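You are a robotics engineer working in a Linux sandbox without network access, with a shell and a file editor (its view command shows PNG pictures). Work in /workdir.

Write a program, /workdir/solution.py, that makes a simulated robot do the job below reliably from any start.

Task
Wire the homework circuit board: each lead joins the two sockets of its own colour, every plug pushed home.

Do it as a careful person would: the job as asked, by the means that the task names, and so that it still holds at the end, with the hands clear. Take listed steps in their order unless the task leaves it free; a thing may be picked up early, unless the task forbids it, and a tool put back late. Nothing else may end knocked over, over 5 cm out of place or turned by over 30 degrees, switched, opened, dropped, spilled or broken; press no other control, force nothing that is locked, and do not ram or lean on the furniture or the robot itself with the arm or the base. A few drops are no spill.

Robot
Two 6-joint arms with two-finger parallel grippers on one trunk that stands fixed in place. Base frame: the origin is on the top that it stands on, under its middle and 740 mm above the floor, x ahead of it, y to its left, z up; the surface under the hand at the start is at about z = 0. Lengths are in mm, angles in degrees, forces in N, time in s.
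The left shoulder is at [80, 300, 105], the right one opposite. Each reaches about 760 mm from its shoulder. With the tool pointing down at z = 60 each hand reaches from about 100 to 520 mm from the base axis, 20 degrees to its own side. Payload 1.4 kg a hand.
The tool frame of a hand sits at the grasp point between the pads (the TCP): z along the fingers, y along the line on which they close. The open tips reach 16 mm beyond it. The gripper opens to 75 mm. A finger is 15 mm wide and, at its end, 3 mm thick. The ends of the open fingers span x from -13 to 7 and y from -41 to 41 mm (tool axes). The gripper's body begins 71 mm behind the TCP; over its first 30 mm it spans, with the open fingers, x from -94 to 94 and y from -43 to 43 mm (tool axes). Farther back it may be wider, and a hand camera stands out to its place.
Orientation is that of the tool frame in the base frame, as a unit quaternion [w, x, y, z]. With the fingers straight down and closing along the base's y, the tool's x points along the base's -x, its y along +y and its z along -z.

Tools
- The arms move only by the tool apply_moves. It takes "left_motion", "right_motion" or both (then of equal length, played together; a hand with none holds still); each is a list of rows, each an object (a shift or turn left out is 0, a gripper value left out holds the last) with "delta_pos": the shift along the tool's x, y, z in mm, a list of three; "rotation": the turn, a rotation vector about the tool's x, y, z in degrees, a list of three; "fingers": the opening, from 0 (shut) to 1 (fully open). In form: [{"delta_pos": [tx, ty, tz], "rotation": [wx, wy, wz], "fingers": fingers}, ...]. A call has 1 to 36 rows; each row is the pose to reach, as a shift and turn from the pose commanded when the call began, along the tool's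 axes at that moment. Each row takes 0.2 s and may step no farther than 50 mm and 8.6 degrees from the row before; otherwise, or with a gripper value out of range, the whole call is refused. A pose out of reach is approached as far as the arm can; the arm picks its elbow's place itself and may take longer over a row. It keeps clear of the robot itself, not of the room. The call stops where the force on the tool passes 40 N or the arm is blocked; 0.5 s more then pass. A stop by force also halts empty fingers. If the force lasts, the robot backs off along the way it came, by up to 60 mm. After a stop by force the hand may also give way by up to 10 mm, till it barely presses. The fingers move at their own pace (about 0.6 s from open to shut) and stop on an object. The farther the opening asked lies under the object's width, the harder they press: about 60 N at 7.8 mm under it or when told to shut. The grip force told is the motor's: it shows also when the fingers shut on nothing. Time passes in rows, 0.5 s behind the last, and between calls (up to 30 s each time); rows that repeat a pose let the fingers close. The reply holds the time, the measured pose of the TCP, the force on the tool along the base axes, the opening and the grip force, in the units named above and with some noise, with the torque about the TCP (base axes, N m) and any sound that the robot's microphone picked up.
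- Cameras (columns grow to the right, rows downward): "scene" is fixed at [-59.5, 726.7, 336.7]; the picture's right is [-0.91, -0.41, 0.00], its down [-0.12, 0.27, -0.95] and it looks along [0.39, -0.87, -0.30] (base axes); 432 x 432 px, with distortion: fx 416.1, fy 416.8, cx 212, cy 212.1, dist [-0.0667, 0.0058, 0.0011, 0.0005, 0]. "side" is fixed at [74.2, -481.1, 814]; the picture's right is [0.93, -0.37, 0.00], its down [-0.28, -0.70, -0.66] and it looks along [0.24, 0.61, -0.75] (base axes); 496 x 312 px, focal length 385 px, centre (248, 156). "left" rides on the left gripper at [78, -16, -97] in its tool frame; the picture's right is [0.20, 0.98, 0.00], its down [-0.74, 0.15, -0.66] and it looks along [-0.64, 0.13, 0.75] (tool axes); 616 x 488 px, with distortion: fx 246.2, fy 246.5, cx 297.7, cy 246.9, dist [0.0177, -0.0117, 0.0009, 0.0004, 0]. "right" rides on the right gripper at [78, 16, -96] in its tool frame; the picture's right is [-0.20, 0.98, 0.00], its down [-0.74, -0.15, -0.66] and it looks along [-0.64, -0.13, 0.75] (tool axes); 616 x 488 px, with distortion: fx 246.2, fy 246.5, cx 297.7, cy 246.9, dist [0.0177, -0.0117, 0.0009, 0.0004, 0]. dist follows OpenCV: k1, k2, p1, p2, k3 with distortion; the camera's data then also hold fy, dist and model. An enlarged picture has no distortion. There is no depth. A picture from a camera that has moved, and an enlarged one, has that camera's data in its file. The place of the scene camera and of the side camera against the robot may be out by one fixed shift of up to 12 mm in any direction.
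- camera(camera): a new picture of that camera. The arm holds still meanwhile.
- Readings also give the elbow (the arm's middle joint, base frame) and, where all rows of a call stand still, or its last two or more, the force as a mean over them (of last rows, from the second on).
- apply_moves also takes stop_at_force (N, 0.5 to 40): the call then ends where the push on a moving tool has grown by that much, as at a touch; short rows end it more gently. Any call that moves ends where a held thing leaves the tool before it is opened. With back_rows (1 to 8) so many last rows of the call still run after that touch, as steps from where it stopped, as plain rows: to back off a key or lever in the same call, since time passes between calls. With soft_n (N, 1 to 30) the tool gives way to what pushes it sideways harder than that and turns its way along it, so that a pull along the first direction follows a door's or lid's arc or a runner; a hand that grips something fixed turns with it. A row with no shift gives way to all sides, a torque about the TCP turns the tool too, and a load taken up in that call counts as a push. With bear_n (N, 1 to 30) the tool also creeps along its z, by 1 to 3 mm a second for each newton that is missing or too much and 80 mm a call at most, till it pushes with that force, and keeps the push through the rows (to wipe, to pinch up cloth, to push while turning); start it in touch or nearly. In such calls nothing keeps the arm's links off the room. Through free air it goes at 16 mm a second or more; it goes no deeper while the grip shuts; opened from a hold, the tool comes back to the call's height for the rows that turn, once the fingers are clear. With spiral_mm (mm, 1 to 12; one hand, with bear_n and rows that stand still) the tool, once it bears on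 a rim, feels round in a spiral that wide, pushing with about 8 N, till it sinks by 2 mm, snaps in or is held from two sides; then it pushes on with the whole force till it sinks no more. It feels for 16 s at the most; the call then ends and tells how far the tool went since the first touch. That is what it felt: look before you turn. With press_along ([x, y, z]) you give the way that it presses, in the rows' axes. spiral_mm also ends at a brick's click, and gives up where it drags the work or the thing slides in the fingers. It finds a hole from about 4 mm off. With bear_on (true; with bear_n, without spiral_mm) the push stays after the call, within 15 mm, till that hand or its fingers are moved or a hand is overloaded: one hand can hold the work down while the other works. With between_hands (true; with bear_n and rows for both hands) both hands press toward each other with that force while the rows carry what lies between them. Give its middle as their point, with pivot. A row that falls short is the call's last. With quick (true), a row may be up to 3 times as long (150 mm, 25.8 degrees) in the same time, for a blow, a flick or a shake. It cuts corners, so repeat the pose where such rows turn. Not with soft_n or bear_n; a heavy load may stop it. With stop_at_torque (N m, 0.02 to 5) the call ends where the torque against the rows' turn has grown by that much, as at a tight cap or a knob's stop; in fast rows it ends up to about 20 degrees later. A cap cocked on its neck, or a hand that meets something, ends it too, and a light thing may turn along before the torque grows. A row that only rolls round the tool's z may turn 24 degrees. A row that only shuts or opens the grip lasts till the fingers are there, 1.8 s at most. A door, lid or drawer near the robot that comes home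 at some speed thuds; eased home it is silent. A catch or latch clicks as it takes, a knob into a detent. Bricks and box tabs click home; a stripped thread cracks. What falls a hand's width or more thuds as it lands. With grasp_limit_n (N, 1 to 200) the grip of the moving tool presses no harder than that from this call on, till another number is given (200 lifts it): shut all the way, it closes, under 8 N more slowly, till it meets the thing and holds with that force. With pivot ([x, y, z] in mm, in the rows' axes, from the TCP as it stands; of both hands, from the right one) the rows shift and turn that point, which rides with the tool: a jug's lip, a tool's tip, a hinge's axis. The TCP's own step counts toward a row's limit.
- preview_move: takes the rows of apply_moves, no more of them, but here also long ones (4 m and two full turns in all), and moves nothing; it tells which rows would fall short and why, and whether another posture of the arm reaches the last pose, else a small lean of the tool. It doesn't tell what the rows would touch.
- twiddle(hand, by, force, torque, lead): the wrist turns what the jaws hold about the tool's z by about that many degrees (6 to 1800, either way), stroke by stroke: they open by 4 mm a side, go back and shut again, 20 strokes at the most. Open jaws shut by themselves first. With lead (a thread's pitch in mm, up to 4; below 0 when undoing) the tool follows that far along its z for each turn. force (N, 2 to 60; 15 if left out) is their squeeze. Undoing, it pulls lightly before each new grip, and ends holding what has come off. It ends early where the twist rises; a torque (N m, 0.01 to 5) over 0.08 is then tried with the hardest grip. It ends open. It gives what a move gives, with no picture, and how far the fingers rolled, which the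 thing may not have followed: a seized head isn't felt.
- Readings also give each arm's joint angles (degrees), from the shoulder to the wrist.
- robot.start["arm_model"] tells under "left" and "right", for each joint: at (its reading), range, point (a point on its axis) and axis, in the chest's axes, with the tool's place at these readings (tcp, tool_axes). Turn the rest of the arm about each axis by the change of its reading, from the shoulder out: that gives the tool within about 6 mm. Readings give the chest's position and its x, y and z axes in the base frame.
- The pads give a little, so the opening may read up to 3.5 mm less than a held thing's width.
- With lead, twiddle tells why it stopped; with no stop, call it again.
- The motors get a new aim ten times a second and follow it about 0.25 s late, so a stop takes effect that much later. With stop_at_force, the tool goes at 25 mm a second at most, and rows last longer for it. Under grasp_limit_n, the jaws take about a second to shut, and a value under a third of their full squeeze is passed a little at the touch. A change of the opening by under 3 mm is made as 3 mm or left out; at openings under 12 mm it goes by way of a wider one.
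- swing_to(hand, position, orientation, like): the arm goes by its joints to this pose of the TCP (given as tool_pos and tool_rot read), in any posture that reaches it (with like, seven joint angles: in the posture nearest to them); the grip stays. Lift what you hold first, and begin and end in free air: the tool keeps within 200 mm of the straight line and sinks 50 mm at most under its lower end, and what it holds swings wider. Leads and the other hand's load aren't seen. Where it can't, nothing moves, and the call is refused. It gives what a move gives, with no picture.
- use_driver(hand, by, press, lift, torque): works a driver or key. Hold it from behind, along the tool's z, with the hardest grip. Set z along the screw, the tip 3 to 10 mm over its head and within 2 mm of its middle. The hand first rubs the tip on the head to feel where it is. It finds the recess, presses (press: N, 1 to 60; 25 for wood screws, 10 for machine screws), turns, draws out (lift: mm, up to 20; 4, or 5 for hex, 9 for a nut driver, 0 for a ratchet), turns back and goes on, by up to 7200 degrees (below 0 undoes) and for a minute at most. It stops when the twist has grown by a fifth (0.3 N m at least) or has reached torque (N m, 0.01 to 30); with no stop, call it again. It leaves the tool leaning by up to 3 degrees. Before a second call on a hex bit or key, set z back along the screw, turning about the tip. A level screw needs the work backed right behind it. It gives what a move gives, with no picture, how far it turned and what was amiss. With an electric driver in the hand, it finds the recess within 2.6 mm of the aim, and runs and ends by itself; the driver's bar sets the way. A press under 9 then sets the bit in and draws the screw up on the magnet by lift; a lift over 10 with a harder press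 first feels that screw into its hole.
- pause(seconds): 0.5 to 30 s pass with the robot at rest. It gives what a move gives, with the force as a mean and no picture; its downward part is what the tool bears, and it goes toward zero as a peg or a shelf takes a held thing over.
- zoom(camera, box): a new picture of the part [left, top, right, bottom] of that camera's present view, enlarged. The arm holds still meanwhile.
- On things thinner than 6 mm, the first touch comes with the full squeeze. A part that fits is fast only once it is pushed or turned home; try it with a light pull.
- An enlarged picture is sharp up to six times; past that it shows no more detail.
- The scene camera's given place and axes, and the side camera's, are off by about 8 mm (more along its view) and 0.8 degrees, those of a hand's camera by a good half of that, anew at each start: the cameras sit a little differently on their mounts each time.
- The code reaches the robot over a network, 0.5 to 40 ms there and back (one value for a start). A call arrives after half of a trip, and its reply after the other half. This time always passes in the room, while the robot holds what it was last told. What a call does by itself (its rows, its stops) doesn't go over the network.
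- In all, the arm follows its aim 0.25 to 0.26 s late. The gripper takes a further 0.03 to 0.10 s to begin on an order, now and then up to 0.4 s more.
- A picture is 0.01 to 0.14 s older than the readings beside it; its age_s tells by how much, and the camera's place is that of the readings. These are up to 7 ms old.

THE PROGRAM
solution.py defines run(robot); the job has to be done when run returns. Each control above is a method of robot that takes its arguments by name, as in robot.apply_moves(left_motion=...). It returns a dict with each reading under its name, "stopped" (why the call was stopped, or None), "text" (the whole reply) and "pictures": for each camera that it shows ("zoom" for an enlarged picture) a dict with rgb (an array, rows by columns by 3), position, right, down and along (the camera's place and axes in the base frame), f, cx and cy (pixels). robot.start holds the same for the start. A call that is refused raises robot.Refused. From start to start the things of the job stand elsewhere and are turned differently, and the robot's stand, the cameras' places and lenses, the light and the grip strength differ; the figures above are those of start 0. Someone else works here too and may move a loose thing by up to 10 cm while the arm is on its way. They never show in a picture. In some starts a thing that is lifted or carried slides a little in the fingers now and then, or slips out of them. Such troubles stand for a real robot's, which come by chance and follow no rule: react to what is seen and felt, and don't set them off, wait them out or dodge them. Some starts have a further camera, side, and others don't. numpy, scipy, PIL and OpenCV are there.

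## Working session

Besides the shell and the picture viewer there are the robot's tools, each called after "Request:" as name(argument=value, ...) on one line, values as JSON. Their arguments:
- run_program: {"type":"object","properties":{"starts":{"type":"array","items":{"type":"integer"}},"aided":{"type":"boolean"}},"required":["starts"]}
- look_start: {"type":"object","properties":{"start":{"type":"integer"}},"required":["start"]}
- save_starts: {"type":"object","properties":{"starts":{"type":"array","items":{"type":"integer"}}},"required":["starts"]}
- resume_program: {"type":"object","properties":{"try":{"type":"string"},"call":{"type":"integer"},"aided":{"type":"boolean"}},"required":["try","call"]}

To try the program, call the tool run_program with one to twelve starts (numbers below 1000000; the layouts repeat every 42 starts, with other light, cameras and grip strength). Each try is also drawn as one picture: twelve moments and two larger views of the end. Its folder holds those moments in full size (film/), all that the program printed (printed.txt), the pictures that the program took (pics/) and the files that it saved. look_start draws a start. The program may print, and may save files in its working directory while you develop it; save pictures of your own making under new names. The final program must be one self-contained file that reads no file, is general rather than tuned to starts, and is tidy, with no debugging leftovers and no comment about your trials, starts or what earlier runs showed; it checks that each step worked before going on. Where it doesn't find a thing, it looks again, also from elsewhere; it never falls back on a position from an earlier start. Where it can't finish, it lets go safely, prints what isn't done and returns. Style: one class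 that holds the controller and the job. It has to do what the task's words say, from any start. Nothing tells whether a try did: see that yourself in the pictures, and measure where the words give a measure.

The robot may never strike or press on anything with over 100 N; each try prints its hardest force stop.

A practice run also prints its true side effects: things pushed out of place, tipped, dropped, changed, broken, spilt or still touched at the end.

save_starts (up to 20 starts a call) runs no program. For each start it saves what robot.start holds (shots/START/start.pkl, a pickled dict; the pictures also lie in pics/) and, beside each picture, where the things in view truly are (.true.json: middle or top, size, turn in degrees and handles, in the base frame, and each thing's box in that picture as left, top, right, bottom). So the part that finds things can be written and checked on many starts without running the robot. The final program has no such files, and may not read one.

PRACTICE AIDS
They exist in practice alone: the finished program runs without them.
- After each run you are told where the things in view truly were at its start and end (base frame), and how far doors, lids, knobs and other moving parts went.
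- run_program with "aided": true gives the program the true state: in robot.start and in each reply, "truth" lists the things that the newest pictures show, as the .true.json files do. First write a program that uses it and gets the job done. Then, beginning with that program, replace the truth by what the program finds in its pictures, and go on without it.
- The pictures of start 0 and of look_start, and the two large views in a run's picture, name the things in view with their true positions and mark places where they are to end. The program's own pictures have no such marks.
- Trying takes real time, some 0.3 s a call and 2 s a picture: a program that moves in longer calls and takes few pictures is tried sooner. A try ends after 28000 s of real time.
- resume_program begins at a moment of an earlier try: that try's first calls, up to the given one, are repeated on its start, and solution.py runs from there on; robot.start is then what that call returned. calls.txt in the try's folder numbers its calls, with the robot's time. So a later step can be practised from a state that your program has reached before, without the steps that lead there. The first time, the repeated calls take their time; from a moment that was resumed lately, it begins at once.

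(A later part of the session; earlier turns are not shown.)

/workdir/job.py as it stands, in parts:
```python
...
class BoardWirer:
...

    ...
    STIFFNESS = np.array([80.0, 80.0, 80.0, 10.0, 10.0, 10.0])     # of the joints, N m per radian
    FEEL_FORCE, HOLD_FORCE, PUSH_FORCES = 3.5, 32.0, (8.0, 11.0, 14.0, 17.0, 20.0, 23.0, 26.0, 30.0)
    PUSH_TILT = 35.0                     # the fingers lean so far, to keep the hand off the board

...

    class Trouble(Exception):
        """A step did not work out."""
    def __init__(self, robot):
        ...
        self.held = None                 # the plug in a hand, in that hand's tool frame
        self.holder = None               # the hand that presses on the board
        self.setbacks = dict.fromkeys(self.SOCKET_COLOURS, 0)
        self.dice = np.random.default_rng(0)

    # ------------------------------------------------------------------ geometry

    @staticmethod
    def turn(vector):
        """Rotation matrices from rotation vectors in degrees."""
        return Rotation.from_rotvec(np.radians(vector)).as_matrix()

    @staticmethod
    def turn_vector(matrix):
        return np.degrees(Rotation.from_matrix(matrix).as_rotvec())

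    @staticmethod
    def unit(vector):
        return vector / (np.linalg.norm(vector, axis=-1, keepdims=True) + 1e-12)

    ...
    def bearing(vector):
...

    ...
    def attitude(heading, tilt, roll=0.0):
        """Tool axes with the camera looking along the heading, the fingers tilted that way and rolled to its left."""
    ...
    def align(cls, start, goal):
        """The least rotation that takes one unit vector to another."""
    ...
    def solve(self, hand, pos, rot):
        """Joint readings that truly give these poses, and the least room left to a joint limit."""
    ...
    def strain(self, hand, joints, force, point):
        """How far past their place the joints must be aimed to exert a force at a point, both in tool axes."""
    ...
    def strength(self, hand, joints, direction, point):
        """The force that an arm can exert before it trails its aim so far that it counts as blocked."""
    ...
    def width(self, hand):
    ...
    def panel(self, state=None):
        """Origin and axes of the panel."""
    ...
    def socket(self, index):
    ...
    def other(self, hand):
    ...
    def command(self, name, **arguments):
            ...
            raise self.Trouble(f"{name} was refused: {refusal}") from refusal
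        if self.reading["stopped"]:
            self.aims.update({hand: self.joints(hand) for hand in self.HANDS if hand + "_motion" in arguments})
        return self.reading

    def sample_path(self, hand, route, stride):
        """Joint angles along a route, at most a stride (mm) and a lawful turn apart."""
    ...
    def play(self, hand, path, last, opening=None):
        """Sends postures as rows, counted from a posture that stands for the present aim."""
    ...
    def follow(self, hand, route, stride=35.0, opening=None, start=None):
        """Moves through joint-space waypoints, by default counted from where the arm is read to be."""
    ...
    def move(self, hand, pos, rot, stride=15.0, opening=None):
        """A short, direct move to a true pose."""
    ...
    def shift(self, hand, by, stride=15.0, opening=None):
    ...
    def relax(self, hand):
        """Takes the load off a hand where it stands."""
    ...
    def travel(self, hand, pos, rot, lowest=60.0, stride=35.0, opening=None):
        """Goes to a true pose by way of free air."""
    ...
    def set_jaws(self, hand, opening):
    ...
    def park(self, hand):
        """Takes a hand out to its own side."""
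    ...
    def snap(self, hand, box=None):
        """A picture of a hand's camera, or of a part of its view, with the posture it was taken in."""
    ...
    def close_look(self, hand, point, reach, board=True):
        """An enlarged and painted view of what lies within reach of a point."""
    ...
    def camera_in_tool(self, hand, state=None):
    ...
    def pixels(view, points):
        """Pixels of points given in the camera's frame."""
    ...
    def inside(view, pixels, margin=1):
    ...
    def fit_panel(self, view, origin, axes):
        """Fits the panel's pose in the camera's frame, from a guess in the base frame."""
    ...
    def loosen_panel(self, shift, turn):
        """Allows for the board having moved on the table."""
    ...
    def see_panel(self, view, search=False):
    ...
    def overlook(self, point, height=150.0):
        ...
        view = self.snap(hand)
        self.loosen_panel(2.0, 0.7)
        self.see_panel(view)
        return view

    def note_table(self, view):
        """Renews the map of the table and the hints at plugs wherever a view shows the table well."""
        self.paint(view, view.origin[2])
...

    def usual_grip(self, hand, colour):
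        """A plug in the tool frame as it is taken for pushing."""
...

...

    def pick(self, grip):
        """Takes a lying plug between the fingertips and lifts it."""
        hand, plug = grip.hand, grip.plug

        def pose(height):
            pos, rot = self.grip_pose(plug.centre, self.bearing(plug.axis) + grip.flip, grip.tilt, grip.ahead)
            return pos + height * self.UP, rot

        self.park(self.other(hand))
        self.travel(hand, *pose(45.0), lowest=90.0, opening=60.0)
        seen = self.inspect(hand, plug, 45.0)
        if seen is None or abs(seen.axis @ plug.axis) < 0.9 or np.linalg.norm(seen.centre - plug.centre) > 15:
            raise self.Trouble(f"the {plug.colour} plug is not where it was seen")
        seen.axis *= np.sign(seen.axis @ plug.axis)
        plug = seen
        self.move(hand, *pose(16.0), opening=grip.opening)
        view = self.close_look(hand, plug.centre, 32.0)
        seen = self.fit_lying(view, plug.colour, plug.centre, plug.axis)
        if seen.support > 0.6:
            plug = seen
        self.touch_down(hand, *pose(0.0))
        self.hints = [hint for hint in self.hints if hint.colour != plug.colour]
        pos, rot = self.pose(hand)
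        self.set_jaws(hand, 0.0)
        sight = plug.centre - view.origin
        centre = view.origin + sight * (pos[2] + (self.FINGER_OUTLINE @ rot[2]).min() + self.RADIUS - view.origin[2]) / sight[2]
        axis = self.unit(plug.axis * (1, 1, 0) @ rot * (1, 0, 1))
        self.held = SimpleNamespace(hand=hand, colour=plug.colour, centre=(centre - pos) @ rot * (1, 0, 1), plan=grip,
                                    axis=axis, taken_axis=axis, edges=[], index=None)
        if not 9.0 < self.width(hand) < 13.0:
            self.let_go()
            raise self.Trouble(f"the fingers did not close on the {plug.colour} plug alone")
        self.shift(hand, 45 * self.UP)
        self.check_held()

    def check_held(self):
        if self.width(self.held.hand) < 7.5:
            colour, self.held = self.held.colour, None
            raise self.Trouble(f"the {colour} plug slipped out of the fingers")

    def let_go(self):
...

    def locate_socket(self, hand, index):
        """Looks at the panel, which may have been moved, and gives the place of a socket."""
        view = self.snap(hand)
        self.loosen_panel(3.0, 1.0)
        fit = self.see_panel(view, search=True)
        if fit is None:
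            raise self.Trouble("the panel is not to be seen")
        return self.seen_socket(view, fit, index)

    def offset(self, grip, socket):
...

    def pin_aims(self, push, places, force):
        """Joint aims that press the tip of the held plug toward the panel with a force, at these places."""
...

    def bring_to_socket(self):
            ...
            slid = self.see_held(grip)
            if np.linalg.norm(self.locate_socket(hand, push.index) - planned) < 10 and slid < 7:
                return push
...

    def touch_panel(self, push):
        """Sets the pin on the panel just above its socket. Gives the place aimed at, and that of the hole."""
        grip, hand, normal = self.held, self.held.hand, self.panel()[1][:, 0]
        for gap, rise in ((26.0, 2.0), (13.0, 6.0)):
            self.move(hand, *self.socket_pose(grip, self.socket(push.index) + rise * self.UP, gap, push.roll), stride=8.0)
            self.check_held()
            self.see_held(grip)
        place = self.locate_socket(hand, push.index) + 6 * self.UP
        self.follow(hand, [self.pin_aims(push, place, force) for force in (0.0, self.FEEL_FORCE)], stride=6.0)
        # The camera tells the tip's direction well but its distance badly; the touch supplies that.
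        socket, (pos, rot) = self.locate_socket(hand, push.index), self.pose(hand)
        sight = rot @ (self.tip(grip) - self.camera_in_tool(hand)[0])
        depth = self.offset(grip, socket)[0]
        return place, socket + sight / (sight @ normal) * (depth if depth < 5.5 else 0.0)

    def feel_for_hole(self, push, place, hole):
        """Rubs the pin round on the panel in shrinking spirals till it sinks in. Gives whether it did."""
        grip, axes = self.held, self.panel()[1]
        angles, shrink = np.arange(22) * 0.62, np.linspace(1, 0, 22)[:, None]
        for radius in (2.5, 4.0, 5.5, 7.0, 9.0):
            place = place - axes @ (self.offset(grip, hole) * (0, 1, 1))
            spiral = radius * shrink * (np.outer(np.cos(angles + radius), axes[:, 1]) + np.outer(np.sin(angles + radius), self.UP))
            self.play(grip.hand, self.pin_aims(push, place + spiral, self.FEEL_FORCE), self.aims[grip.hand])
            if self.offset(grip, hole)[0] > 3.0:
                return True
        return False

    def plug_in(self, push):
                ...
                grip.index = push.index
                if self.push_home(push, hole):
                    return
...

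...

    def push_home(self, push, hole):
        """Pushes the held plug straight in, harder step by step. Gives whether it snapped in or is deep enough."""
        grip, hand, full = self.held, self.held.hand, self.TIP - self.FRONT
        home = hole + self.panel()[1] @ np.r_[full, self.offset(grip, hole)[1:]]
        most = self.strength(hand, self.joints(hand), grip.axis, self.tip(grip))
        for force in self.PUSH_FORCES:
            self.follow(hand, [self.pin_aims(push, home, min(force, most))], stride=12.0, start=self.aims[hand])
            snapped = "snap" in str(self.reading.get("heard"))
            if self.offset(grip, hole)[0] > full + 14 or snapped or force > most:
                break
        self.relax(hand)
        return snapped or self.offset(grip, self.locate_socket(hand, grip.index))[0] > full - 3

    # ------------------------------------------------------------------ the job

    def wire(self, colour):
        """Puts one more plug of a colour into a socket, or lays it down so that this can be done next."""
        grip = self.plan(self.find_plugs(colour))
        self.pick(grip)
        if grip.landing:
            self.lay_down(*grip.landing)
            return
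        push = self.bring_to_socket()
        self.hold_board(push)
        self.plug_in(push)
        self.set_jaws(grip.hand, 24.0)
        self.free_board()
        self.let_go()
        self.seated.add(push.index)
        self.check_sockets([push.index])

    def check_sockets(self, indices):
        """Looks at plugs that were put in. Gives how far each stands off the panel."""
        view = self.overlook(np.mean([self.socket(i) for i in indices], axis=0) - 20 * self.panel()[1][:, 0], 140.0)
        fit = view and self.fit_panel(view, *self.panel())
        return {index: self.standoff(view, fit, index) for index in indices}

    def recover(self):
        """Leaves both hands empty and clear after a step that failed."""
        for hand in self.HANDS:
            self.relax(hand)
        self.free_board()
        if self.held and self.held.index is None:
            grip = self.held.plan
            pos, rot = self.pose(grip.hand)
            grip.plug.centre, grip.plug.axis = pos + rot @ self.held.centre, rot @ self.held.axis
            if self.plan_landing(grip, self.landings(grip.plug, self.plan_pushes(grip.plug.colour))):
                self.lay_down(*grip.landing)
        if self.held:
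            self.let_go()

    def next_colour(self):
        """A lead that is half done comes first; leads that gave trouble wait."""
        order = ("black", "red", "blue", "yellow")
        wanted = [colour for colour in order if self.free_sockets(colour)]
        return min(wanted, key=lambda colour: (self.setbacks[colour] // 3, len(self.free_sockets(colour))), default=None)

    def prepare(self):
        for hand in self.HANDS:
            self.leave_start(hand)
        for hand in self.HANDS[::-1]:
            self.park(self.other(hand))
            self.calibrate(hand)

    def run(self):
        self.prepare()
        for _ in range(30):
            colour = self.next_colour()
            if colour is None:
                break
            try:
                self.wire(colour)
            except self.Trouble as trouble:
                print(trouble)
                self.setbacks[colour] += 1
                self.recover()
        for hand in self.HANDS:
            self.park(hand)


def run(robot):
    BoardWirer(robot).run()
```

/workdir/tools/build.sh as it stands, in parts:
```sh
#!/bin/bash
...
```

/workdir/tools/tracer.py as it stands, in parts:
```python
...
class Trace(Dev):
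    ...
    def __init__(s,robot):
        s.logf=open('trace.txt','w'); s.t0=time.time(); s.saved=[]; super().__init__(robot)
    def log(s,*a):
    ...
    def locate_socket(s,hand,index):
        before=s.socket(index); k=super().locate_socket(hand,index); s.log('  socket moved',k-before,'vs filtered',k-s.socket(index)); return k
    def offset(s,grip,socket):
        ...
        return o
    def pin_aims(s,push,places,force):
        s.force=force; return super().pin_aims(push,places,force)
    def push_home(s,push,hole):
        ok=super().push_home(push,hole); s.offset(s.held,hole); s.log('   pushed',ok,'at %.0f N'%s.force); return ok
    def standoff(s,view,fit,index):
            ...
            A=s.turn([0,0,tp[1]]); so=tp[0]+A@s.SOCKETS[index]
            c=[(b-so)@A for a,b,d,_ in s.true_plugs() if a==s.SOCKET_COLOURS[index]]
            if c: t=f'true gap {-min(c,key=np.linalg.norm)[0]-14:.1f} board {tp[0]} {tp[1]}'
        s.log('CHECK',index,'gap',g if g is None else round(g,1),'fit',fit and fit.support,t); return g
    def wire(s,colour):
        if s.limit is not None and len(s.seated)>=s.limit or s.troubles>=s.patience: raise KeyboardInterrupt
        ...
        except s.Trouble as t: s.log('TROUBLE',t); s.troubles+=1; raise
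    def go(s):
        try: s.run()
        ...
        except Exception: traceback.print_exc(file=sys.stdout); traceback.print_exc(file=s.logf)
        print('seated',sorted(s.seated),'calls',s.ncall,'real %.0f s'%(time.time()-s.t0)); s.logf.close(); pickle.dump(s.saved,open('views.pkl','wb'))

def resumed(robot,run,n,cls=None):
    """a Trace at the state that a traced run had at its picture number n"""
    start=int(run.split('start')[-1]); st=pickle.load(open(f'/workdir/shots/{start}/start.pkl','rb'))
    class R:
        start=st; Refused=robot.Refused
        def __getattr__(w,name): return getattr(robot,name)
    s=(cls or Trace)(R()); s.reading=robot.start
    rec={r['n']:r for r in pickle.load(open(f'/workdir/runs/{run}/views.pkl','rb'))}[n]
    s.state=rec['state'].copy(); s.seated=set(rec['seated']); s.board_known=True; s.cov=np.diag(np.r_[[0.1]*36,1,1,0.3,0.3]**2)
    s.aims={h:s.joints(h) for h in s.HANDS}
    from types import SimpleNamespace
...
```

```bash
cd /workdir && python3 - <<'EOF'
import sys; sys.path.insert(0,'tools')
from ed import *
sub('''        if self.reading["stopped"]:
            self.aims.update(''','''        self.snapped |= "snap" in str(self.reading.get("heard"))
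        if self.reading["stopped"]:
            self.aims.update(''')
sub('''        self.holder = None               # the hand that presses on the board
''','''        self.holder = None               # the hand that presses on the board
        self.snapped = False             # whether a plug was heard to go home
        self.gaps = {}                   # how far the plugs in the sockets were seen to stand off
''')
sub('''(8.0, 11.0, 14.0, 17.0, 20.0, 23.0, 26.0, 30.0)''','''(9.0, 13.0, 17.0, 21.0, 24.0, 27.0, 30.0)''')
method('pick','''    def pick(self, grip):
        """Takes a lying plug between the fingertips and lifts it."""
        hand, plug = grip.hand, grip.plug

        def pose(centre, height):
            pos, rot = self.grip_pose(centre, self.bearing(plug.axis) + grip.flip, grip.tilt, grip.ahead)
            return pos + height * self.UP, rot

        self.park(self.other(hand))
        self.travel(hand, *pose(plug.centre, 45.0), lowest=90.0, opening=60.0)
        seen = self.inspect(hand, plug, 45.0)
        if seen is None or abs(seen.axis @ plug.axis) < 0.9 or np.linalg.norm(seen.centre - plug.centre) > 18:
            raise self.Trouble(f"the {plug.colour} plug is not where it was seen")
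        seen.axis *= np.sign(seen.axis @ plug.axis)
        plug = seen
        self.move(hand, *pose(plug.centre, 18.0), opening=grip.opening)
        view = self.close_look(hand, plug.centre, 32.0)
        seen = self.fit_lying(view, plug.colour, plug.centre, plug.axis)
        if seen.support > 0.6:
            plug = seen
        self.hints = [hint for hint in self.hints if np.linalg.norm(hint.centre - plug.centre) > 20]
        # The touch tells how high the table is, and so how far along the line of sight the plug lies.
        centre, sight, table = plug.centre, plug.centre - view.origin, 0.0
        for again in (False, True):
            if again:
                self.move(hand, *pose(centre, table + 7.0), stride=8.0)
            self.touch_down(hand, *pose(centre, table))
            pos, rot = self.pose(hand)
            table = pos[2] + (self.FINGER_OUTLINE @ rot[2]).min()
            centre = view.origin + sight * (table + self.RADIUS - view.origin[2]) / sight[2]
            if np.linalg.norm(pose(centre, table)[0] - pos) < 3.0:
                break
        self.set_jaws(hand, 0.0)
        axis = self.unit(plug.axis * (1, 1, 0) @ rot * (1, 0, 1))
        self.held = self.grasp(hand, plug.colour, (centre - pos) @ rot * (1, 0, 1), axis)
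        if not 9.0 < self.width(hand) < 13.0:
            self.let_go()
            raise self.Trouble(f"the fingers did not close on the {plug.colour} plug alone")
        self.shift(hand, 45 * self.UP)
        self.check_held()
''')
method('usual_grip','''    @staticmethod
    def grasp(hand, colour, centre, axis):
        """A plug in a hand's tool frame, with its axis as it was taken and the edges seen of it since."""
        return SimpleNamespace(hand=hand, colour=colour, centre=centre, axis=axis, taken_axis=axis, edges=[], index=None)

    def usual_grip(self, hand, colour):
        """A plug as it is taken for pushing."""
        rot = self.attitude(0, self.PUSH_TILT)
        centre = (self.lead_in_fingers(self.PUSH_TILT), 0, (self.FINGER_OUTLINE @ rot[2]).min() + self.RADIUS) @ rot
        return self.grasp(hand, colour, centre, rot[0])
''')
method('locate_socket','''    def locate_socket(self, hand, index):
        """Looks at the panel, which may have been moved, and gives the place and the inward axis of a socket."""
        view = self.snap(hand)
        self.loosen_panel(3.0, 1.0)
        fit = self.see_panel(view, search=True)
        if fit is None:
            raise self.Trouble("the panel is not to be seen")
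        return self.seen_socket(view, fit, index), view.axes @ fit.axes[:, 0]
''')
method('pin_aims','''    def pin_aims(self, push, places, force, leans=(0.0, 0.0, 0.0)):
        """Joint aims that press the tip of the held plug along its axis with a force, at these places and leans."""
        grip = self.held
        places, leans = np.broadcast_arrays(places, leans)
        rot = self.socket_pose(grip, places, 0.0, push.roll)[1]
        rot = self.turn(leans) @ self.align(rot @ grip.axis, push.inward) @ rot
        joints = self.solve(grip.hand, places - rot @ self.tip(grip), rot)[0]
        return joints + self.strain(grip.hand, joints, force * grip.axis, self.tip(grip))

    def spiral(self, radius, count, phase=0.0):
        """Vectors in the panel's plane that circle in from a radius to nothing."""
        angles = phase + 0.62 * np.arange(count)
        circle = np.stack([0 * angles, np.cos(angles), np.sin(angles)], -1) @ self.panel()[1].T
        return np.linspace(radius, 0, count)[:, None] * circle
''')
sub('''            if np.linalg.norm(self.locate_socket(hand, push.index) - planned) < 10''','''            if np.linalg.norm(self.locate_socket(hand, push.index)[0] - planned) < 10''')
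method('touch_panel','''    def touch_panel(self, push):
        """Sets the pin on the panel just above its socket. Gives the place aimed at, and that of the hole."""
        grip, hand = self.held, self.held.hand
        for gap, rise in ((26.0, 2.0), (13.0, 6.0)):
            self.move(hand, *self.socket_pose(grip, self.socket(push.index) + rise * self.UP, gap, push.roll), stride=8.0)
            self.check_held()
            self.see_held(grip)
        planned = self.socket(push.index)
        socket, push.inward = self.locate_socket(hand, push.index)
        if np.linalg.norm(socket - planned) > 12:
            raise self.Trouble("the board has moved")
        place = socket + 6 * self.UP
        self.follow(hand, [self.pin_aims(push, place, force) for force in (0.0, self.FEEL_FORCE)], stride=6.0)
        # The camera tells the tip's direction well but its distance badly; the touch supplies that.
        socket, push.inward = self.locate_socket(hand, push.index)
        sight = self.pose(hand)[1] @ (self.tip(grip) - self.camera_in_tool(hand)[0])
        depth = self.offset(grip, socket)[0]
        return place, socket + sight / (sight @ push.inward) * (depth if depth < 4.5 else -2.5)
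''')
method('feel_for_hole','''    def feel_for_hole(self, push, place, hole):
        """Rubs the pin round on the panel in shrinking spirals till it sinks in. Gives whether it did."""
        grip, axes = self.held, self.panel()[1]
        for radius in (2.5, 4.0, 5.5, 7.0, 9.0):
            place = place - axes @ (self.offset(grip, hole) * (0, 1, 1))
            places = place + self.spiral(radius, 22, radius)
            self.play(grip.hand, self.pin_aims(push, places, self.FEEL_FORCE), self.aims[grip.hand])
            if self.offset(grip, hole)[0] > 2.7:
                return True
        return False
''')
method('push_home','''    def push_home(self, push, hole):
        """Pushes the held plug in with a slight wobble, harder step by step. Gives whether it went home."""
        grip, hand, full = self.held, self.held.hand, self.TIP - self.FRONT
        home = hole + self.panel()[1] @ np.r_[full, self.offset(grip, hole)[1:]]
        most = self.strength(hand, self.joints(hand), grip.axis, self.tip(grip))
        self.snapped = False
        for force in self.PUSH_FORCES:
            aims = self.pin_aims(push, home, min(force, most), self.spiral(2.5, 16, force))
            self.play(hand, np.vstack([self.sample_path(hand, [self.aims[hand], aims[0]], 12.0), aims]), self.aims[hand])
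            if self.snapped or self.offset(grip, hole)[0] > full + 0.5 * force + 3 or force > most:
                break
        self.relax(hand)
        return self.snapped or self.offset(grip, self.locate_socket(hand, push.index)[0])[0] > full - 5
''')
method('wire','''    def wire(self, colour):
        """Puts one more plug of a colour into a socket, or lays it down so that this can be done next."""
        grip = self.plan(self.find_plugs(colour))
        self.pick(grip)
        if grip.landing:
            self.lay_down(*grip.landing)
            return
        push = self.bring_to_socket()
        self.hold_board(push)
        self.plug_in(push)
        self.leave_socket()

    def leave_socket(self):
        """Takes both hands off a plug that is in a socket, and looks at it."""
        index = self.held.index
        self.set_jaws(self.held.hand, 24.0)
        self.seated.add(index)
        self.gaps.pop(index, None)
        self.free_board()
        self.let_go()
        self.check_sockets([index])

    def press_again(self, index):
        """Takes hold of a plug that stands off its socket, and pushes it home."""
        self.seated.discard(index)
        grips = [self.usual_grip(hand, self.SOCKET_COLOURS[index]) for hand in self.HANDS]
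        plans = [(self.plan_push(grip, index, self.hold_options(self.other(grip.hand))), grip) for grip in grips]
        self.seated.add(index)
        if not any(push for push, _ in plans):
            raise self.Trouble(f"no hand can reach the plug in socket {index + 1}")
        push, grip = min((plan for plan in plans if plan[0]), key=lambda plan: plan[0].cost)
        hand, gap = grip.hand, self.gaps[index] + self.FRONT - self.TIP
        self.park(push.holder)
        pos, rot = self.socket_pose(grip, self.socket(index), gap, push.roll)
        self.travel(hand, pos + 30 * self.UP - 20 * self.panel()[1][:, 0], rot, lowest=100.0, opening=26.0)
        for rise in (14.0, 0.0, 0.0):
            socket, push.inward = self.locate_socket(hand, index)
            self.move(hand, *self.socket_pose(grip, socket + rise * self.UP, gap, push.roll), stride=8.0)
        self.set_jaws(hand, 0.0)
        self.held, grip.index = grip, index
        self.check_held()
        self.see_held(grip)
        self.hold_board(push)
        self.push_home(push, socket)
        self.leave_socket()
''')
method('check_sockets','''    def check_sockets(self, indices):
        """Looks how far the plugs in these sockets stand off the panel, from other sides where they are hidden."""
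        for aside in (0.0, 45.0, -45.0):
            point = np.mean([self.socket(i) for i in indices], axis=0) + self.panel()[1] @ (-20, aside, 0)
            view = self.overlook(point, 140.0)
            fit = view and self.fit_panel(view, *self.panel())
            for index in indices if fit else []:
                gap = self.standoff(view, fit, index)
                if gap is not None:
                    self.gaps[index] = gap
                elif fit.rims[index] >= 22:         # nothing hides the disc: the socket is empty
                    self.seated.discard(index)
            indices = [index for index in indices if index in self.seated and index not in self.gaps]
            if not indices:
                return

    def proud_plugs(self):
        return [index for index in sorted(self.seated) if self.gaps.get(index, 0.0) > self.HOME_GAP]

    def review(self):
        """Looks at all the sockets afresh. Gives whether every plug is home."""
        self.gaps = {}
        for indices in ([0, 1, 2], [3, 4], [5, 6, 7]):
            self.check_sockets(indices)
        return len(self.seated) == len(self.SOCKETS) and not self.proud_plugs()

    def put_away(self):
        """Lays a plug that is still in a hand on a free place of the table, or leaves it in its socket."""
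        held = self.held
        if held is None:
            return
        if held.index is not None:
            self.leave_socket()
            return
        pos, rot = self.pose(held.hand)
        plug = SimpleNamespace(colour=held.colour, centre=pos + rot @ held.centre, axis=rot @ held.axis)
        flip = 0.0 if held.axis[0] < 0 else 180.0
        tilt = np.degrees(np.arcsin(abs(held.axis[2])))
        grip = SimpleNamespace(hand=held.hand, plug=plug, flip=flip, tilt=tilt, ahead=self.lead_in_fingers(tilt), cost=0.0)
        if not self.plan_landing(grip, self.landings(plug, self.plan_pushes(held.colour))):
            origin, axes = self.panel()
            grip.landing = self.grip_pose(origin - 110 * axes[:, 0], self.state[-1], tilt, grip.ahead)
        self.lay_down(*grip.landing)
''')
method('recover','''    def recover(self):
        """Leaves both hands empty and clear after a step that failed."""
        for _ in range(3):
            try:
                for hand in self.HANDS:
                    self.relax(hand)
                self.free_board()
                self.put_away()
                return
            except self.Trouble as trouble:
                print(trouble)
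        if self.held:
            self.set_jaws(self.held.hand, 24.0)
            self.held = None
''')
method('prepare','''    def prepare(self):
        """Calibrates the arms that are not calibrated yet."""
        for hand in self.HANDS if not self.board_known else []:
            if self.pose(hand)[0][2] < 170:
                self.leave_start(hand)
        for hand in self.HANDS[::-1]:
            if hand not in self.calibrated:
                self.park(self.other(hand))
                self.calibrate(hand)
                self.calibrated.add(hand)

    def step(self):
        """Does the next piece of the job. Gives whether all is done."""
        self.prepare()
        colour, proud = self.next_colour(), self.proud_plugs()
        if proud and self.repeats[proud[0]] < 3:
            self.repeats[proud[0]] += 1
            self.press_again(proud[0])
        elif colour:
            try:
                self.wire(colour)
            except self.Trouble:
                self.setbacks[colour] += 1
                raise
        else:
            return bool(proud) or self.review()
        return False
''')
method('run','''    def run(self):
        for _ in range(self.MOST_STEPS):
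            try:
                if self.step():
                    break
            except self.Trouble as trouble:
                print(trouble)
                self.recover()
        for hand in self.HANDS * 2:
            try:
                self.park(hand)
            except self.Trouble as trouble:
                print(trouble)
        for index, colour in enumerate(self.SOCKET_COLOURS):
            if index not in self.seated or index in self.proud_plugs():
                print(f"Not done: the {colour} plug is not home in socket {index + 1} from the left.")

''')
sub('''        self.setbacks = dict''','''        self.calibrated = set()
        self.repeats = [0] * len(self.SOCKETS)
        self.setbacks = dict''')
sub('''    PUSH_TILT = 35.0 ''','''    HOME_GAP, MOST_STEPS = 3.0, 45
    PUSH_TILT = 35.0 ''')
sub('''        self.loosen_panel(2.0, 0.7)
        self.see_panel(view)
''','''        self.loosen_panel(2.0, 0.7)
        origin, axes = self.panel()
        local = (origin + self.SOCKETS @ axes.T - view.origin) @ view.axes
        facing = (origin - view.origin) @ axes[:, 0] > 60
        self.see_panel(view, search=facing and (self.inside(view, self.pixels(view, local), 30) & (local[:, 2] > 50)).sum() > 4)
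''')
EOF
python3 - <<'EOF'
p='/workdir/tools/tracer.py'; s=open(p).read()
s=s.replace("""k=super().locate_socket(hand,index); s.log('  socket moved',k-before,'vs filtered',k-s.socket(index)); return k""","""k=super().locate_socket(hand,index); s.log('  socket moved',k[0]-before,'vs filtered',k[0]-s.socket(index),'lean',np.degrees(k[1]@s.panel()[1])[1:]); return k""")
s=s.replace("""def pin_aims(s,push,places,force):
        s.force=force; return super().pin_aims(push,places,force)""","""def pin_aims(s,push,places,force,*a):
        s.force=force; return super().pin_aims(push,places,force,*a)""")
s=s.replace("s.log('   pushed',ok,'at %.0f N'%s.force)","s.log('   pushed',ok,'snap',s.snapped,'at %.0f N'%s.force)")
s=s.replace("c=[(b-so)@A for a,b,d,_ in s.true_plugs()","c=[(b+4*d-so)@A for a,b,d,_ in s.true_plugs()").replace("key=np.linalg.norm)[0]-14:.1f} board {tp[0]} {tp[1]}","key=np.linalg.norm)[0]-10:.1f} board {tp[0][:2]} {tp[1]}")
s=s.replace("'fit',fit and fit.support,t)","'fit',fit and fit.support,'rim',fit and fit.rims[index],t)")
a=s.index("    def wire(s,colour):"); b=s.index("    def go(s):")
s=s[:a]+'''    def step(s):
        if s.limit is not None and len(s.seated)>=s.limit or s.troubles>=s.patience: raise KeyboardInterrupt
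        s.checkpoint()
        try: return super().step()
        except s.Trouble as t: s.log('TROUBLE',t); s.troubles+=1; raise
    def checkpoint(s):
        keep=('state','cov','aims','board_known','seated','mess','held','holder','setbacks','gaps','calibrated','repeats','mounts','chains')
        from types import SimpleNamespace
        d={k:getattr(s,k) for k in keep}; d['hints']=[SimpleNamespace(colour=h.colour,centre=h.centre,score=h.score) for h in s.hints]
        d['start']={k:v for k,v in s.robot.start.items()} if s.ncall==0 else None; d['mess']=np.float16(s.mess)
        s.points[s.ncall]=d; s.log('STEP seated',sorted(s.seated))
'''+s[b:]
s=s.replace("s.saved=[]; super()","s.saved=[]; s.points={}; super()")
s=s.replace("pickle.dump(s.saved,open('views.pkl','wb'))","pickle.dump(s.saved,open('views.pkl','wb')); pickle.dump(s.points,open('points.pkl','wb'))")
a=s.index("def resumed(")
s=s[:a]+'''def resumed(robot,run,n,cls=None):
    """a Trace at the state that a traced run had at its STEP after call n"""
    pts=pickle.load(open(f'/workdir/runs/{run}/points.pkl','rb'))
    class R:
        start=pts[0]['start']; Refused=robot.Refused
        def __getattr__(w,name): return getattr(robot,name)
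    s=(cls or Trace)(R()); s.reading=robot.start; s.points[0]=pts[0]
    s.__dict__.update({k:v for k,v in pts[n].items() if k!='start'}); s.mess=np.float32(s.mess); s.ncall=n
    return s
'''
open(p,'w').write(s)
EOF
tools/build.sh; tail -30 job.py; cat > solution.py <<'EOF'
import sys; sys.path.insert(0,'/workdir/tools')
from tracer import *
def run(robot):
    w=Trace(robot); w.patience=8; w.go()
EOF
cat > tools/summ.py <<'EOF'
"""short summary of traced runs"""
import sys,re,glob
for pat in sys.argv[1:]:
  for d in sorted(glob.glob(f'/workdir/runs/{pat}*')):
    try: L=open(d+'/trace.txt').read().splitlines()
    except Exception: continue
    push=[re.search(r'pushed (\w+) snap (\w+) at (\d+)',l) for l in L]; push=[m[3]+('' if m[2]=='True' else '?' if m[1]=='True' else '!') for m in push if m]
    chk=[re.search(r'CHECK (\d) gap (\S+)',l) for l in L]; chk=[f'{m[1]}:{m[2]}' for m in chk if m]
    print(d.split('/')[-1],L[-1].split(']')[0]+']','plans',sum('PLAN' in l for l in L),'feels',sum('tip feel' in l for l in L),'N',' '.join(push),'|',' '.join(chk))
    for l in L:
        if 'TROUBLE' in l or 'Error' in l or ('reply' in l and "{'heard': 'snap'}" not in l): print('     ',l[:190])
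EOF
```

```text
            self.press_again(proud[0])
        elif colour:
            try:
                self.wire(colour)
            except self.Trouble:
                self.setbacks[colour] += 1
                raise
        else:
            return bool(proud) or self.review()
        return False

    def run(self):
        for _ in range(self.MOST_STEPS):
            try:
                if self.step():
                    break
            except self.Trouble as trouble:
                print(trouble)
                self.recover()
        for hand in self.HANDS * 2:
            try:
                self.park(hand)
            except self.Trouble as trouble:
                print(trouble)
        for index, colour in enumerate(self.SOCKET_COLOURS):
            if index not in self.seated or index in self.proud_plugs():
                print(f"Not done: the {colour} plug is not home in socket {index + 1} from the left.")

def run(robot):
    BoardWirer(robot).run()
```

Request:
run_program(starts=[1,2,3,4,5,6], aided=true)

```text
start 1: the program ran to its end; ended at 897 s after 551 calls; force stops 0; side effects: none; picture: runs/019_start1/film.png
truly, at the start (base frame, mm): yellow test lead middle [205.0, 155.0, 5.0]; yellow banana plug middle [165.0, 278.0, 6.0], turned 7.0 degrees; yellow banana plug middle [206.0, 283.0, 6.0], turned 7.0 degrees; blue test lead middle [272.0, 171.0, 5.0]; blue banana plug middle [264.0, 296.0, 6.0], turned -3.0 degrees; blue banana plug middle [305.0, 294.0, 6.0], turned -2.0 degrees; red test lead middle [332.0, -189.0, 5.0]; red banana plug middle [216.0, -208.0, 6.0], turned 90.0 degrees; red banana plug middle [216.0, -168.0, 6.0], turned 90.0 degrees; black test lead middle [257.0, 97.0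, 5.0]; black banana plug middle [291.0, 211.0, 6.0], turned -22.0 degrees; black banana plug middle [328.0, 195.0, 6.0], turned -22.0 degrees; homework circuit board middle [466.0, 117.0, 62.0], turned -107.0 degrees; yellow fish t-shirt middle [426.0, 628.0, 32.0], its own corners (two of the hem, then the upper outer ends) [[408.0, 619.0, 21.0], [429.0, 613.0, 1.0], [445.0, 688.0, 1.0], [450.0, 523.0, 8.0]], the middle of its top edge [488.0, 624.0, 1.0], 19% lying open
truly, at the end (base frame, mm): yellow test lead middle [334.0, 180.0, 31.0]; yellow banana plug middle [408.0, 67.0, 45.0], turned -102.0 degrees; yellow banana plug middle [450.0, 267.0, 45.0], turned -102.0 degrees; blue test lead middle [306.0, 150.0, 24.0]; blue banana plug middle [441.0, 227.0, 45.0], turned -101.0 degrees; blue banana plug middle [396.0, 27.0, 45.0], turned -102.0 degrees; red test lead middle [392.0, 169.0, 41.0]; red banana plug middle [416.0, 107.0, 45.0], turned -102.0 degrees; red banana plug middle [433.0, 187.0, 45.0], turned -102.0 degrees; black test lead middle [367.0, 42.0, 34.0]; black banana plug middle [424.0, 147.0, 45.0], turned -101.0 degrees; black banana plug middle [390.0, -13.0, 45.0], turned -102.0 degrees; yellow fish t-shirt middle [426.0, 628.0, 32.0], its own corners (two of the hem, then the upper outer ends) [[408.0, 619.0, 21.0], [429.0, 613.0, 1.0], [445.0, 688.0, 1.0], [450.0, 523.0, 8.0]], the middle of its top edge [488.0, 624.0, 1.0], 19% lying open; homework circuit board middle [479.0, 114.0, 62.0], turned -102.0 degrees
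seated [0, 1, 2, 3, 4, 5, 6, 7] calls 551 real 1643 s

start 2: the program ran to its end; ended at 1204 s after 744 calls; force stops 0; side effects: none; picture: runs/019_start2/film.png
truly, at the start (base frame, mm): yellow test lead middle [167.0, 85.0, 6.0]; yellow banana plug middle [153.0, 212.0, 6.0], turned 0.0 degrees; yellow banana plug middle [193.0, 212.0, 6.0], turned 0.0 degrees; blue test lead middle [237.0, 86.0, 4.0]; blue banana plug middle [221.0, 212.0, 6.0], turned 0.0 degrees; blue banana plug middle [263.0, 212.0, 6.0], turned 0.0 degrees; red test lead middle [252.0, -237.0, 5.0]; red banana plug middle [139.0, -207.0, 6.0], turned 66.0 degrees; red banana plug middle [155.0, -170.0, 6.0], turned 66.0 degrees; black test lead middle [286.0, 155.0, 7.0]; black banana plug middle [303.0, 273.0, 6.0], turned -15.0 degrees; black banana plug middle [342.0, 262.0, 6.0], turned -15.0 degrees; homework circuit board middle [448.0, 159.0, 62.0], turned -84.0 degrees; yellow fish t-shirt middle [426.0, 628.0, 32.0], its own corners (two of the hem, then the upper outer ends) [[408.0, 619.0, 21.0], [429.0, 613.0, 1.0], [445.0, 688.0, 1.0], [450.0, 523.0, 8.0]], the middle of its top edge [488.0, 624.0, 1.0], 19% lying open; notions tray middle [200.0, -190.0, -200.0], turned 0.0 degrees
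truly, at the end (base frame, mm): yellow test lead middle [292.0, 172.0, 29.0]; yellow banana plug middle [377.0, 297.0, 45.0], turned -85.0 degrees; yellow banana plug middle [395.0, 93.0, 45.0], turned -85.0 degrees; blue test lead middle [304.0, 140.0, 28.0]; blue banana plug middle [398.0, 52.0, 45.0], turned -85.0 degrees; blue banana plug middle [381.0, 256.0, 45.0], turned -84.0 degrees; red test lead middle [321.0, 142.0, 13.0]; red banana plug middle [259.0, 80.0, 6.0], turned -103.0 degrees; red banana plug middle [384.0, 215.0, 45.0], turned -84.0 degrees; black test lead middle [360.0, 89.0, 23.0]; black banana plug middle [388.0, 174.0, 45.0], turned -85.0 degrees; black banana plug middle [402.0, 11.0, 45.0], turned -84.0 degrees; homework circuit board middle [449.0, 159.0, 62.0], turned -85.0 degrees; notions tray middle [200.0, -190.0, -200.0], turned 0.0 degrees
the holding hand did not come to rest on the board
the holding hand did not come to rest on the board
the holding hand did not come to rest on the board
the holding hand did not come to rest on the board
the blue plug cannot be pushed in as it is held
the holding hand did not come to rest on the board
the holding hand did not come to rest on the board
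the holding hand did not come to rest on the board
seated [0, 1, 2, 3, 5, 6, 7] calls 744 real 1905 s

start 3: the program ran to its end; ended at 819 s after 520 calls; force stops 0; side effects: none; picture: runs/019_start3/film.png
truly, at the start (base frame, mm): yellow test lead middle [226.0, 56.0, 5.0]; yellow banana plug middle [201.0, 182.0, 6.0], turned 2.0 degrees; yellow banana plug middle [243.0, 184.0, 6.0], turned 2.0 degrees; blue test lead middle [272.0, 121.0, 5.0]; blue banana plug middle [290.0, 248.0, 6.0], turned -19.0 degrees; blue banana plug middle [327.0, 235.0, 6.0], turned -19.0 degrees; red test lead middle [381.0, -256.0, 5.0]; red banana plug middle [264.0, -263.0, 6.0], turned 84.0 degrees; red banana plug middle [269.0, -223.0, 6.0], turned 84.0 degrees; black test lead middle [354.0, 41.0, 3.0]; black banana plug middle [331.0, 158.0, 6.0], turned 4.0 degrees; black banana plug middle [372.0, 161.0, 6.0], turned 4.0 degrees; homework circuit board middle [476.0, 68.0, 62.0], turned -96.0 degrees; yellow fish t-shirt middle [476.0, 578.0, 32.0], its own corners (two of the hem, then the upper outer ends) [[458.0, 569.0, 21.0], [479.0, 563.0, 1.0], [495.0, 638.0, 1.0], [500.0, 473.0, 8.0]], the middle of its top edge [538.0, 574.0, 1.0], 19% lying open
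truly, at the end (base frame, mm): yellow test lead middle [319.0, 112.0, 30.0]; yellow banana plug middle [410.0, 12.0, 45.0], turned -96.0 degrees; yellow banana plug middle [430.0, 216.0, 45.0], turned -95.0 degrees; blue test lead middle [307.0, 97.0, 23.0]; blue banana plug middle [426.0, 176.0, 45.0], turned -96.0 degrees; blue banana plug middle [406.0, -28.0, 45.0], turned -96.0 degrees; red test lead middle [357.0, 55.0, 26.0]; red banana plug middle [422.0, 135.0, 45.0], turned 85.0 degrees; red banana plug middle [414.0, 53.0, 45.0], turned -96.0 degrees; black test lead middle [348.0, -7.0, 27.0]; black banana plug middle [418.0, 94.0, 45.0], turned -95.0 degrees; black banana plug middle [402.0, -69.0, 45.0], turned 85.0 degrees; yellow fish t-shirt middle [476.0, 578.0, 32.0], its own corners (two of the hem, then the upper outer ends) [[458.0, 569.0, 21.0], [479.0, 563.0, 1.0], [495.0, 638.0, 1.0], [500.0, 473.0, 8.0]], the middle of its top edge [538.0, 574.0, 1.0], 19% lying open; homework circuit board middle [476.0, 68.0, 62.0], turned -96.0 degrees
the fingers did not close on the red plug alone
seated [0, 1, 2, 3, 4, 5, 6, 7] calls 520 real 1272 s

start 4: the program ran to its end; ended at 1109 s after 651 calls; force stops 3, the hardest at 40 N; side effects: none; picture: runs/019_start4/film.png
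truly, at the start (base frame, mm): yellow test lead middle [217.0, 159.0, 7.0]; yellow banana plug middle [159.0, 274.0, 6.0], turned 18.0 degrees; yellow banana plug middle [198.0, 286.0, 6.0], turned 18.0 degrees; blue test lead middle [247.0, 80.0, 6.0]; blue banana plug middle [214.0, 204.0, 6.0], turned 4.0 degrees; blue banana plug middle [255.0, 207.0, 6.0], turned 4.0 degrees; red test lead middle [290.0, -210.0, 5.0]; red banana plug middle [174.0, -197.0, 6.0], turned 74.0 degrees; red banana plug middle [185.0, -158.0, 6.0], turned 74.0 degrees; black test lead middle [285.0, 81.0, 3.0]; black banana plug middle [295.0, 201.0, 6.0], turned -13.0 degrees; black banana plug middle [334.0, 191.0, 6.0], turned -13.0 degrees; homework circuit board middle [446.0, 170.0, 62.0], turned -79.0 degrees; yellow fish t-shirt middle [426.0, 628.0, 32.0], its own corners (two of the hem, then the upper outer ends) [[408.0, 619.0, 21.0], [429.0, 613.0, 1.0], [445.0, 688.0, 1.0], [450.0, 523.0, 8.0]], the middle of its top edge [488.0, 624.0, 1.0], 19% lying open
truly, at the end (base frame, mm): yellow test lead middle [288.0, 170.0, 30.0]; yellow banana plug middle [400.0, 98.0, 45.0], turned -79.0 degrees; yellow banana plug middle [362.0, 299.0, 45.0], turned -79.0 degrees; blue test lead middle [294.0, 141.0, 31.0]; blue banana plug middle [408.0, 58.0, 45.0], turned -78.0 degrees; blue banana plug middle [370.0, 259.0, 45.0], turned 100.0 degrees; red test lead middle [369.0, 161.0, 31.0]; red banana plug middle [377.0, 219.0, 45.0], turned -79.0 degrees; red banana plug middle [393.0, 139.0, 45.0], turned -79.0 degrees; black test lead middle [278.0, 72.0, 3.0]; black banana plug middle [309.0, 196.0, 6.0], turned -26.0 degrees; black banana plug middle [319.0, 172.0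, 6.0], turned -8.0 degrees; homework circuit board middle [448.0, 170.0, 62.0], turned -79.0 degrees; yellow fish t-shirt middle [426.0, 628.0, 32.0], its own corners (two of the hem, then the upper outer ends) [[408.0, 619.0, 21.0], [429.0, 613.0, 1.0], [445.0, 688.0, 1.0], [450.0, 523.0, 8.0]], the middle of its top edge [488.0, 624.0, 1.0], 19% lying open
the board has moved
the board has moved
the board has moved
the right hand was stopped: stopped in row 5 (right hand): the force on the tool passed its limit at 40 N (the readings are from after the stop); the commanded pose is now the measured one
the right hand was stopped: stopped in row 8 (right hand): the force on the tool passed its limit at 40 N (the readings are from after the stop); the commanded pose is now the measured one
the right hand was stopped: stopped in row 9 (right hand): the force on the tool passed its limit at 40 N (the readings are from after the stop); the commanded pose is now the measured one
the black plug is not where it was seen
the black plug is not where it was seen
seated [0, 1, 2, 4, 5, 6] calls 651 real 1703 s

start 5: the program ran to its end; ended at 883 s after 541 calls; force stops 0; side effects: none; picture: runs/019_start5/film.png
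truly, at the start (base frame, mm): yellow test lead middle [169.0, 85.0, 5.0]; yellow banana plug middle [153.0, 212.0, 6.0], turned 0.0 degrees; yellow banana plug middle [195.0, 212.0, 6.0], turned 0.0 degrees; blue test lead middle [236.0, 169.0, 7.0]; blue banana plug middle [255.0, 295.0, 6.0], turned -16.0 degrees; blue banana plug middle [294.0, 283.0, 6.0], turned -16.0 degrees; red test lead middle [262.0, -170.0, 5.0]; red banana plug middle [145.0, -180.0, 6.0], turned 86.0 degrees; red banana plug middle [148.0, -140.0, 6.0], turned 86.0 degrees; black test lead middle [333.0, 65.0, 3.0]; black banana plug middle [291.0, 177.0, 6.0], turned 14.0 degrees; black banana plug middle [332.0, 187.0, 6.0], turned 14.0 degrees; homework circuit board middle [449.0, 154.0, 62.0], turned -90.0 degrees; yellow fish t-shirt middle [426.0, 628.0, 32.0], its own corners (two of the hem, then the upper outer ends) [[408.0, 619.0, 21.0], [429.0, 613.0, 1.0], [445.0, 688.0, 1.0], [450.0, 523.0, 8.0]], the middle of its top edge [488.0, 624.0, 1.0], 19% lying open
truly, at the end (base frame, mm): yellow test lead middle [283.0, 205.0, 26.0]; yellow banana plug middle [402.0, 299.0, 45.0], turned -91.0 degrees; yellow banana plug middle [394.0, 94.0, 45.0], turned -92.0 degrees; blue test lead middle [282.0, 156.0, 26.0]; blue banana plug middle [400.0, 258.0, 45.0], turned -92.0 degrees; blue banana plug middle [393.0, 53.0, 45.0], turned -92.0 degrees; red test lead middle [347.0, 142.0, 32.0]; red banana plug middle [399.0, 217.0, 45.0], turned -92.0 degrees; red banana plug middle [396.0, 135.0, 45.0], turned -91.0 degrees; black test lead middle [328.0, 82.0, 26.0]; black banana plug middle [397.0, 176.0, 45.0], turned -91.0 degrees; black banana plug middle [392.0,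 12.0, 45.0], turned -92.0 degrees; yellow fish t-shirt middle [426.0, 628.0, 32.0], its own corners (two of the hem, then the upper outer ends) [[408.0, 619.0, 21.0], [429.0, 613.0, 1.0], [445.0, 688.0, 1.0], [450.0, 523.0, 8.0]], the middle of its top edge [488.0, 624.0, 1.0], 19% lying open; homework circuit board middle [457.0, 153.0, 62.0], turned -92.0 degrees
seated [0, 1, 2, 3, 4, 5, 6, 7] calls 541 real 1562 s

start 6: the program ran to its end; ended at 685 s after 437 calls; force stops 0; side effects: none; picture: runs/019_start6/film.png
truly, at the start (base frame, mm): yellow test lead middle [170.0, 65.0, 6.0]; yellow banana plug middle [147.0, 191.0, 6.0], turned 4.0 degrees; yellow banana plug middle [187.0, 193.0, 6.0], turned 3.0 degrees; blue test lead middle [237.0, 36.0, 5.0]; blue banana plug middle [221.0, 162.0, 6.0], turned 0.0 degrees; blue banana plug middle [261.0, 162.0, 6.0], turned 0.0 degrees; red test lead middle [320.0, -223.0, 5.0]; red banana plug middle [209.0, -263.0, 6.0], turned 101.0 degrees; red banana plug middle [202.0, -223.0, 6.0], turned 100.0 degrees; black test lead middle [318.0, 58.0, 3.0]; black banana plug middle [295.0, 175.0, 6.0], turned 4.0 degrees; black banana plug middle [336.0, 178.0, 6.0], turned 4.0 degrees; homework circuit board middle [438.0, 116.0, 62.0], turned -98.0 degrees; yellow fish t-shirt middle [426.0, 578.0, 32.0], its own corners (two of the hem, then the upper outer ends) [[408.0, 569.0, 21.0], [429.0, 563.0, 1.0], [445.0, 638.0, 1.0], [450.0, 473.0, 8.0]], the middle of its top edge [488.0, 574.0, 1.0], 19% lying open
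truly, at the end (base frame, mm): yellow test lead middle [269.0, 165.0, 29.0]; yellow banana plug middle [399.0, 266.0, 45.0], turned -98.0 degrees; yellow banana plug middle [371.0, 63.0, 45.0], turned -98.0 degrees; blue test lead middle [272.0, 131.0, 29.0]; blue banana plug middle [365.0, 23.0, 45.0], turned -97.0 degrees; blue banana plug middle [393.0, 225.0, 45.0], turned -71.0 degrees; red test lead middle [320.0, -223.0, 5.0]; red banana plug middle [209.0, -263.0, 6.0], turned 101.0 degrees; red banana plug middle [202.0, -223.0, 6.0], turned 100.0 degrees; black test lead middle [279.0, 125.0, 30.0]; black banana plug middle [382.0, 144.0, 45.0], turned -98.0 degrees; black banana plug middle [362.0, 192.0, 6.0], turned -29.0 degrees; homework circuit board middle [439.0, 116.0, 62.0], turned -98.0 degrees; yellow fish t-shirt middle [426.0, 578.0, 32.0], its own corners (two of the hem, then the upper outer ends) [[408.0, 569.0, 21.0], [429.0, 563.0, 1.0], [445.0, 638.0, 1.0], [450.0, 473.0, 8.0]], the middle of its top edge [488.0, 574.0, 1.0], 19% lying open
the right hand was stopped: stopped in row 4 (right hand): the held thing left the tool; the commanded pose is now the measured one
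the black plug slipped out of the fingers
no hand can take a black plug where it lies
no hand can take a black plug where it lies
the fingers did not close on the red plug alone
the fingers did not close on the red plug alone
the fingers did not close on the red plug alone
the fingers did not close on the yellow plug alone
no hand can take a black plug where it lies
seated [0, 1, 3, 5, 6] calls 437 real 1014 s
```

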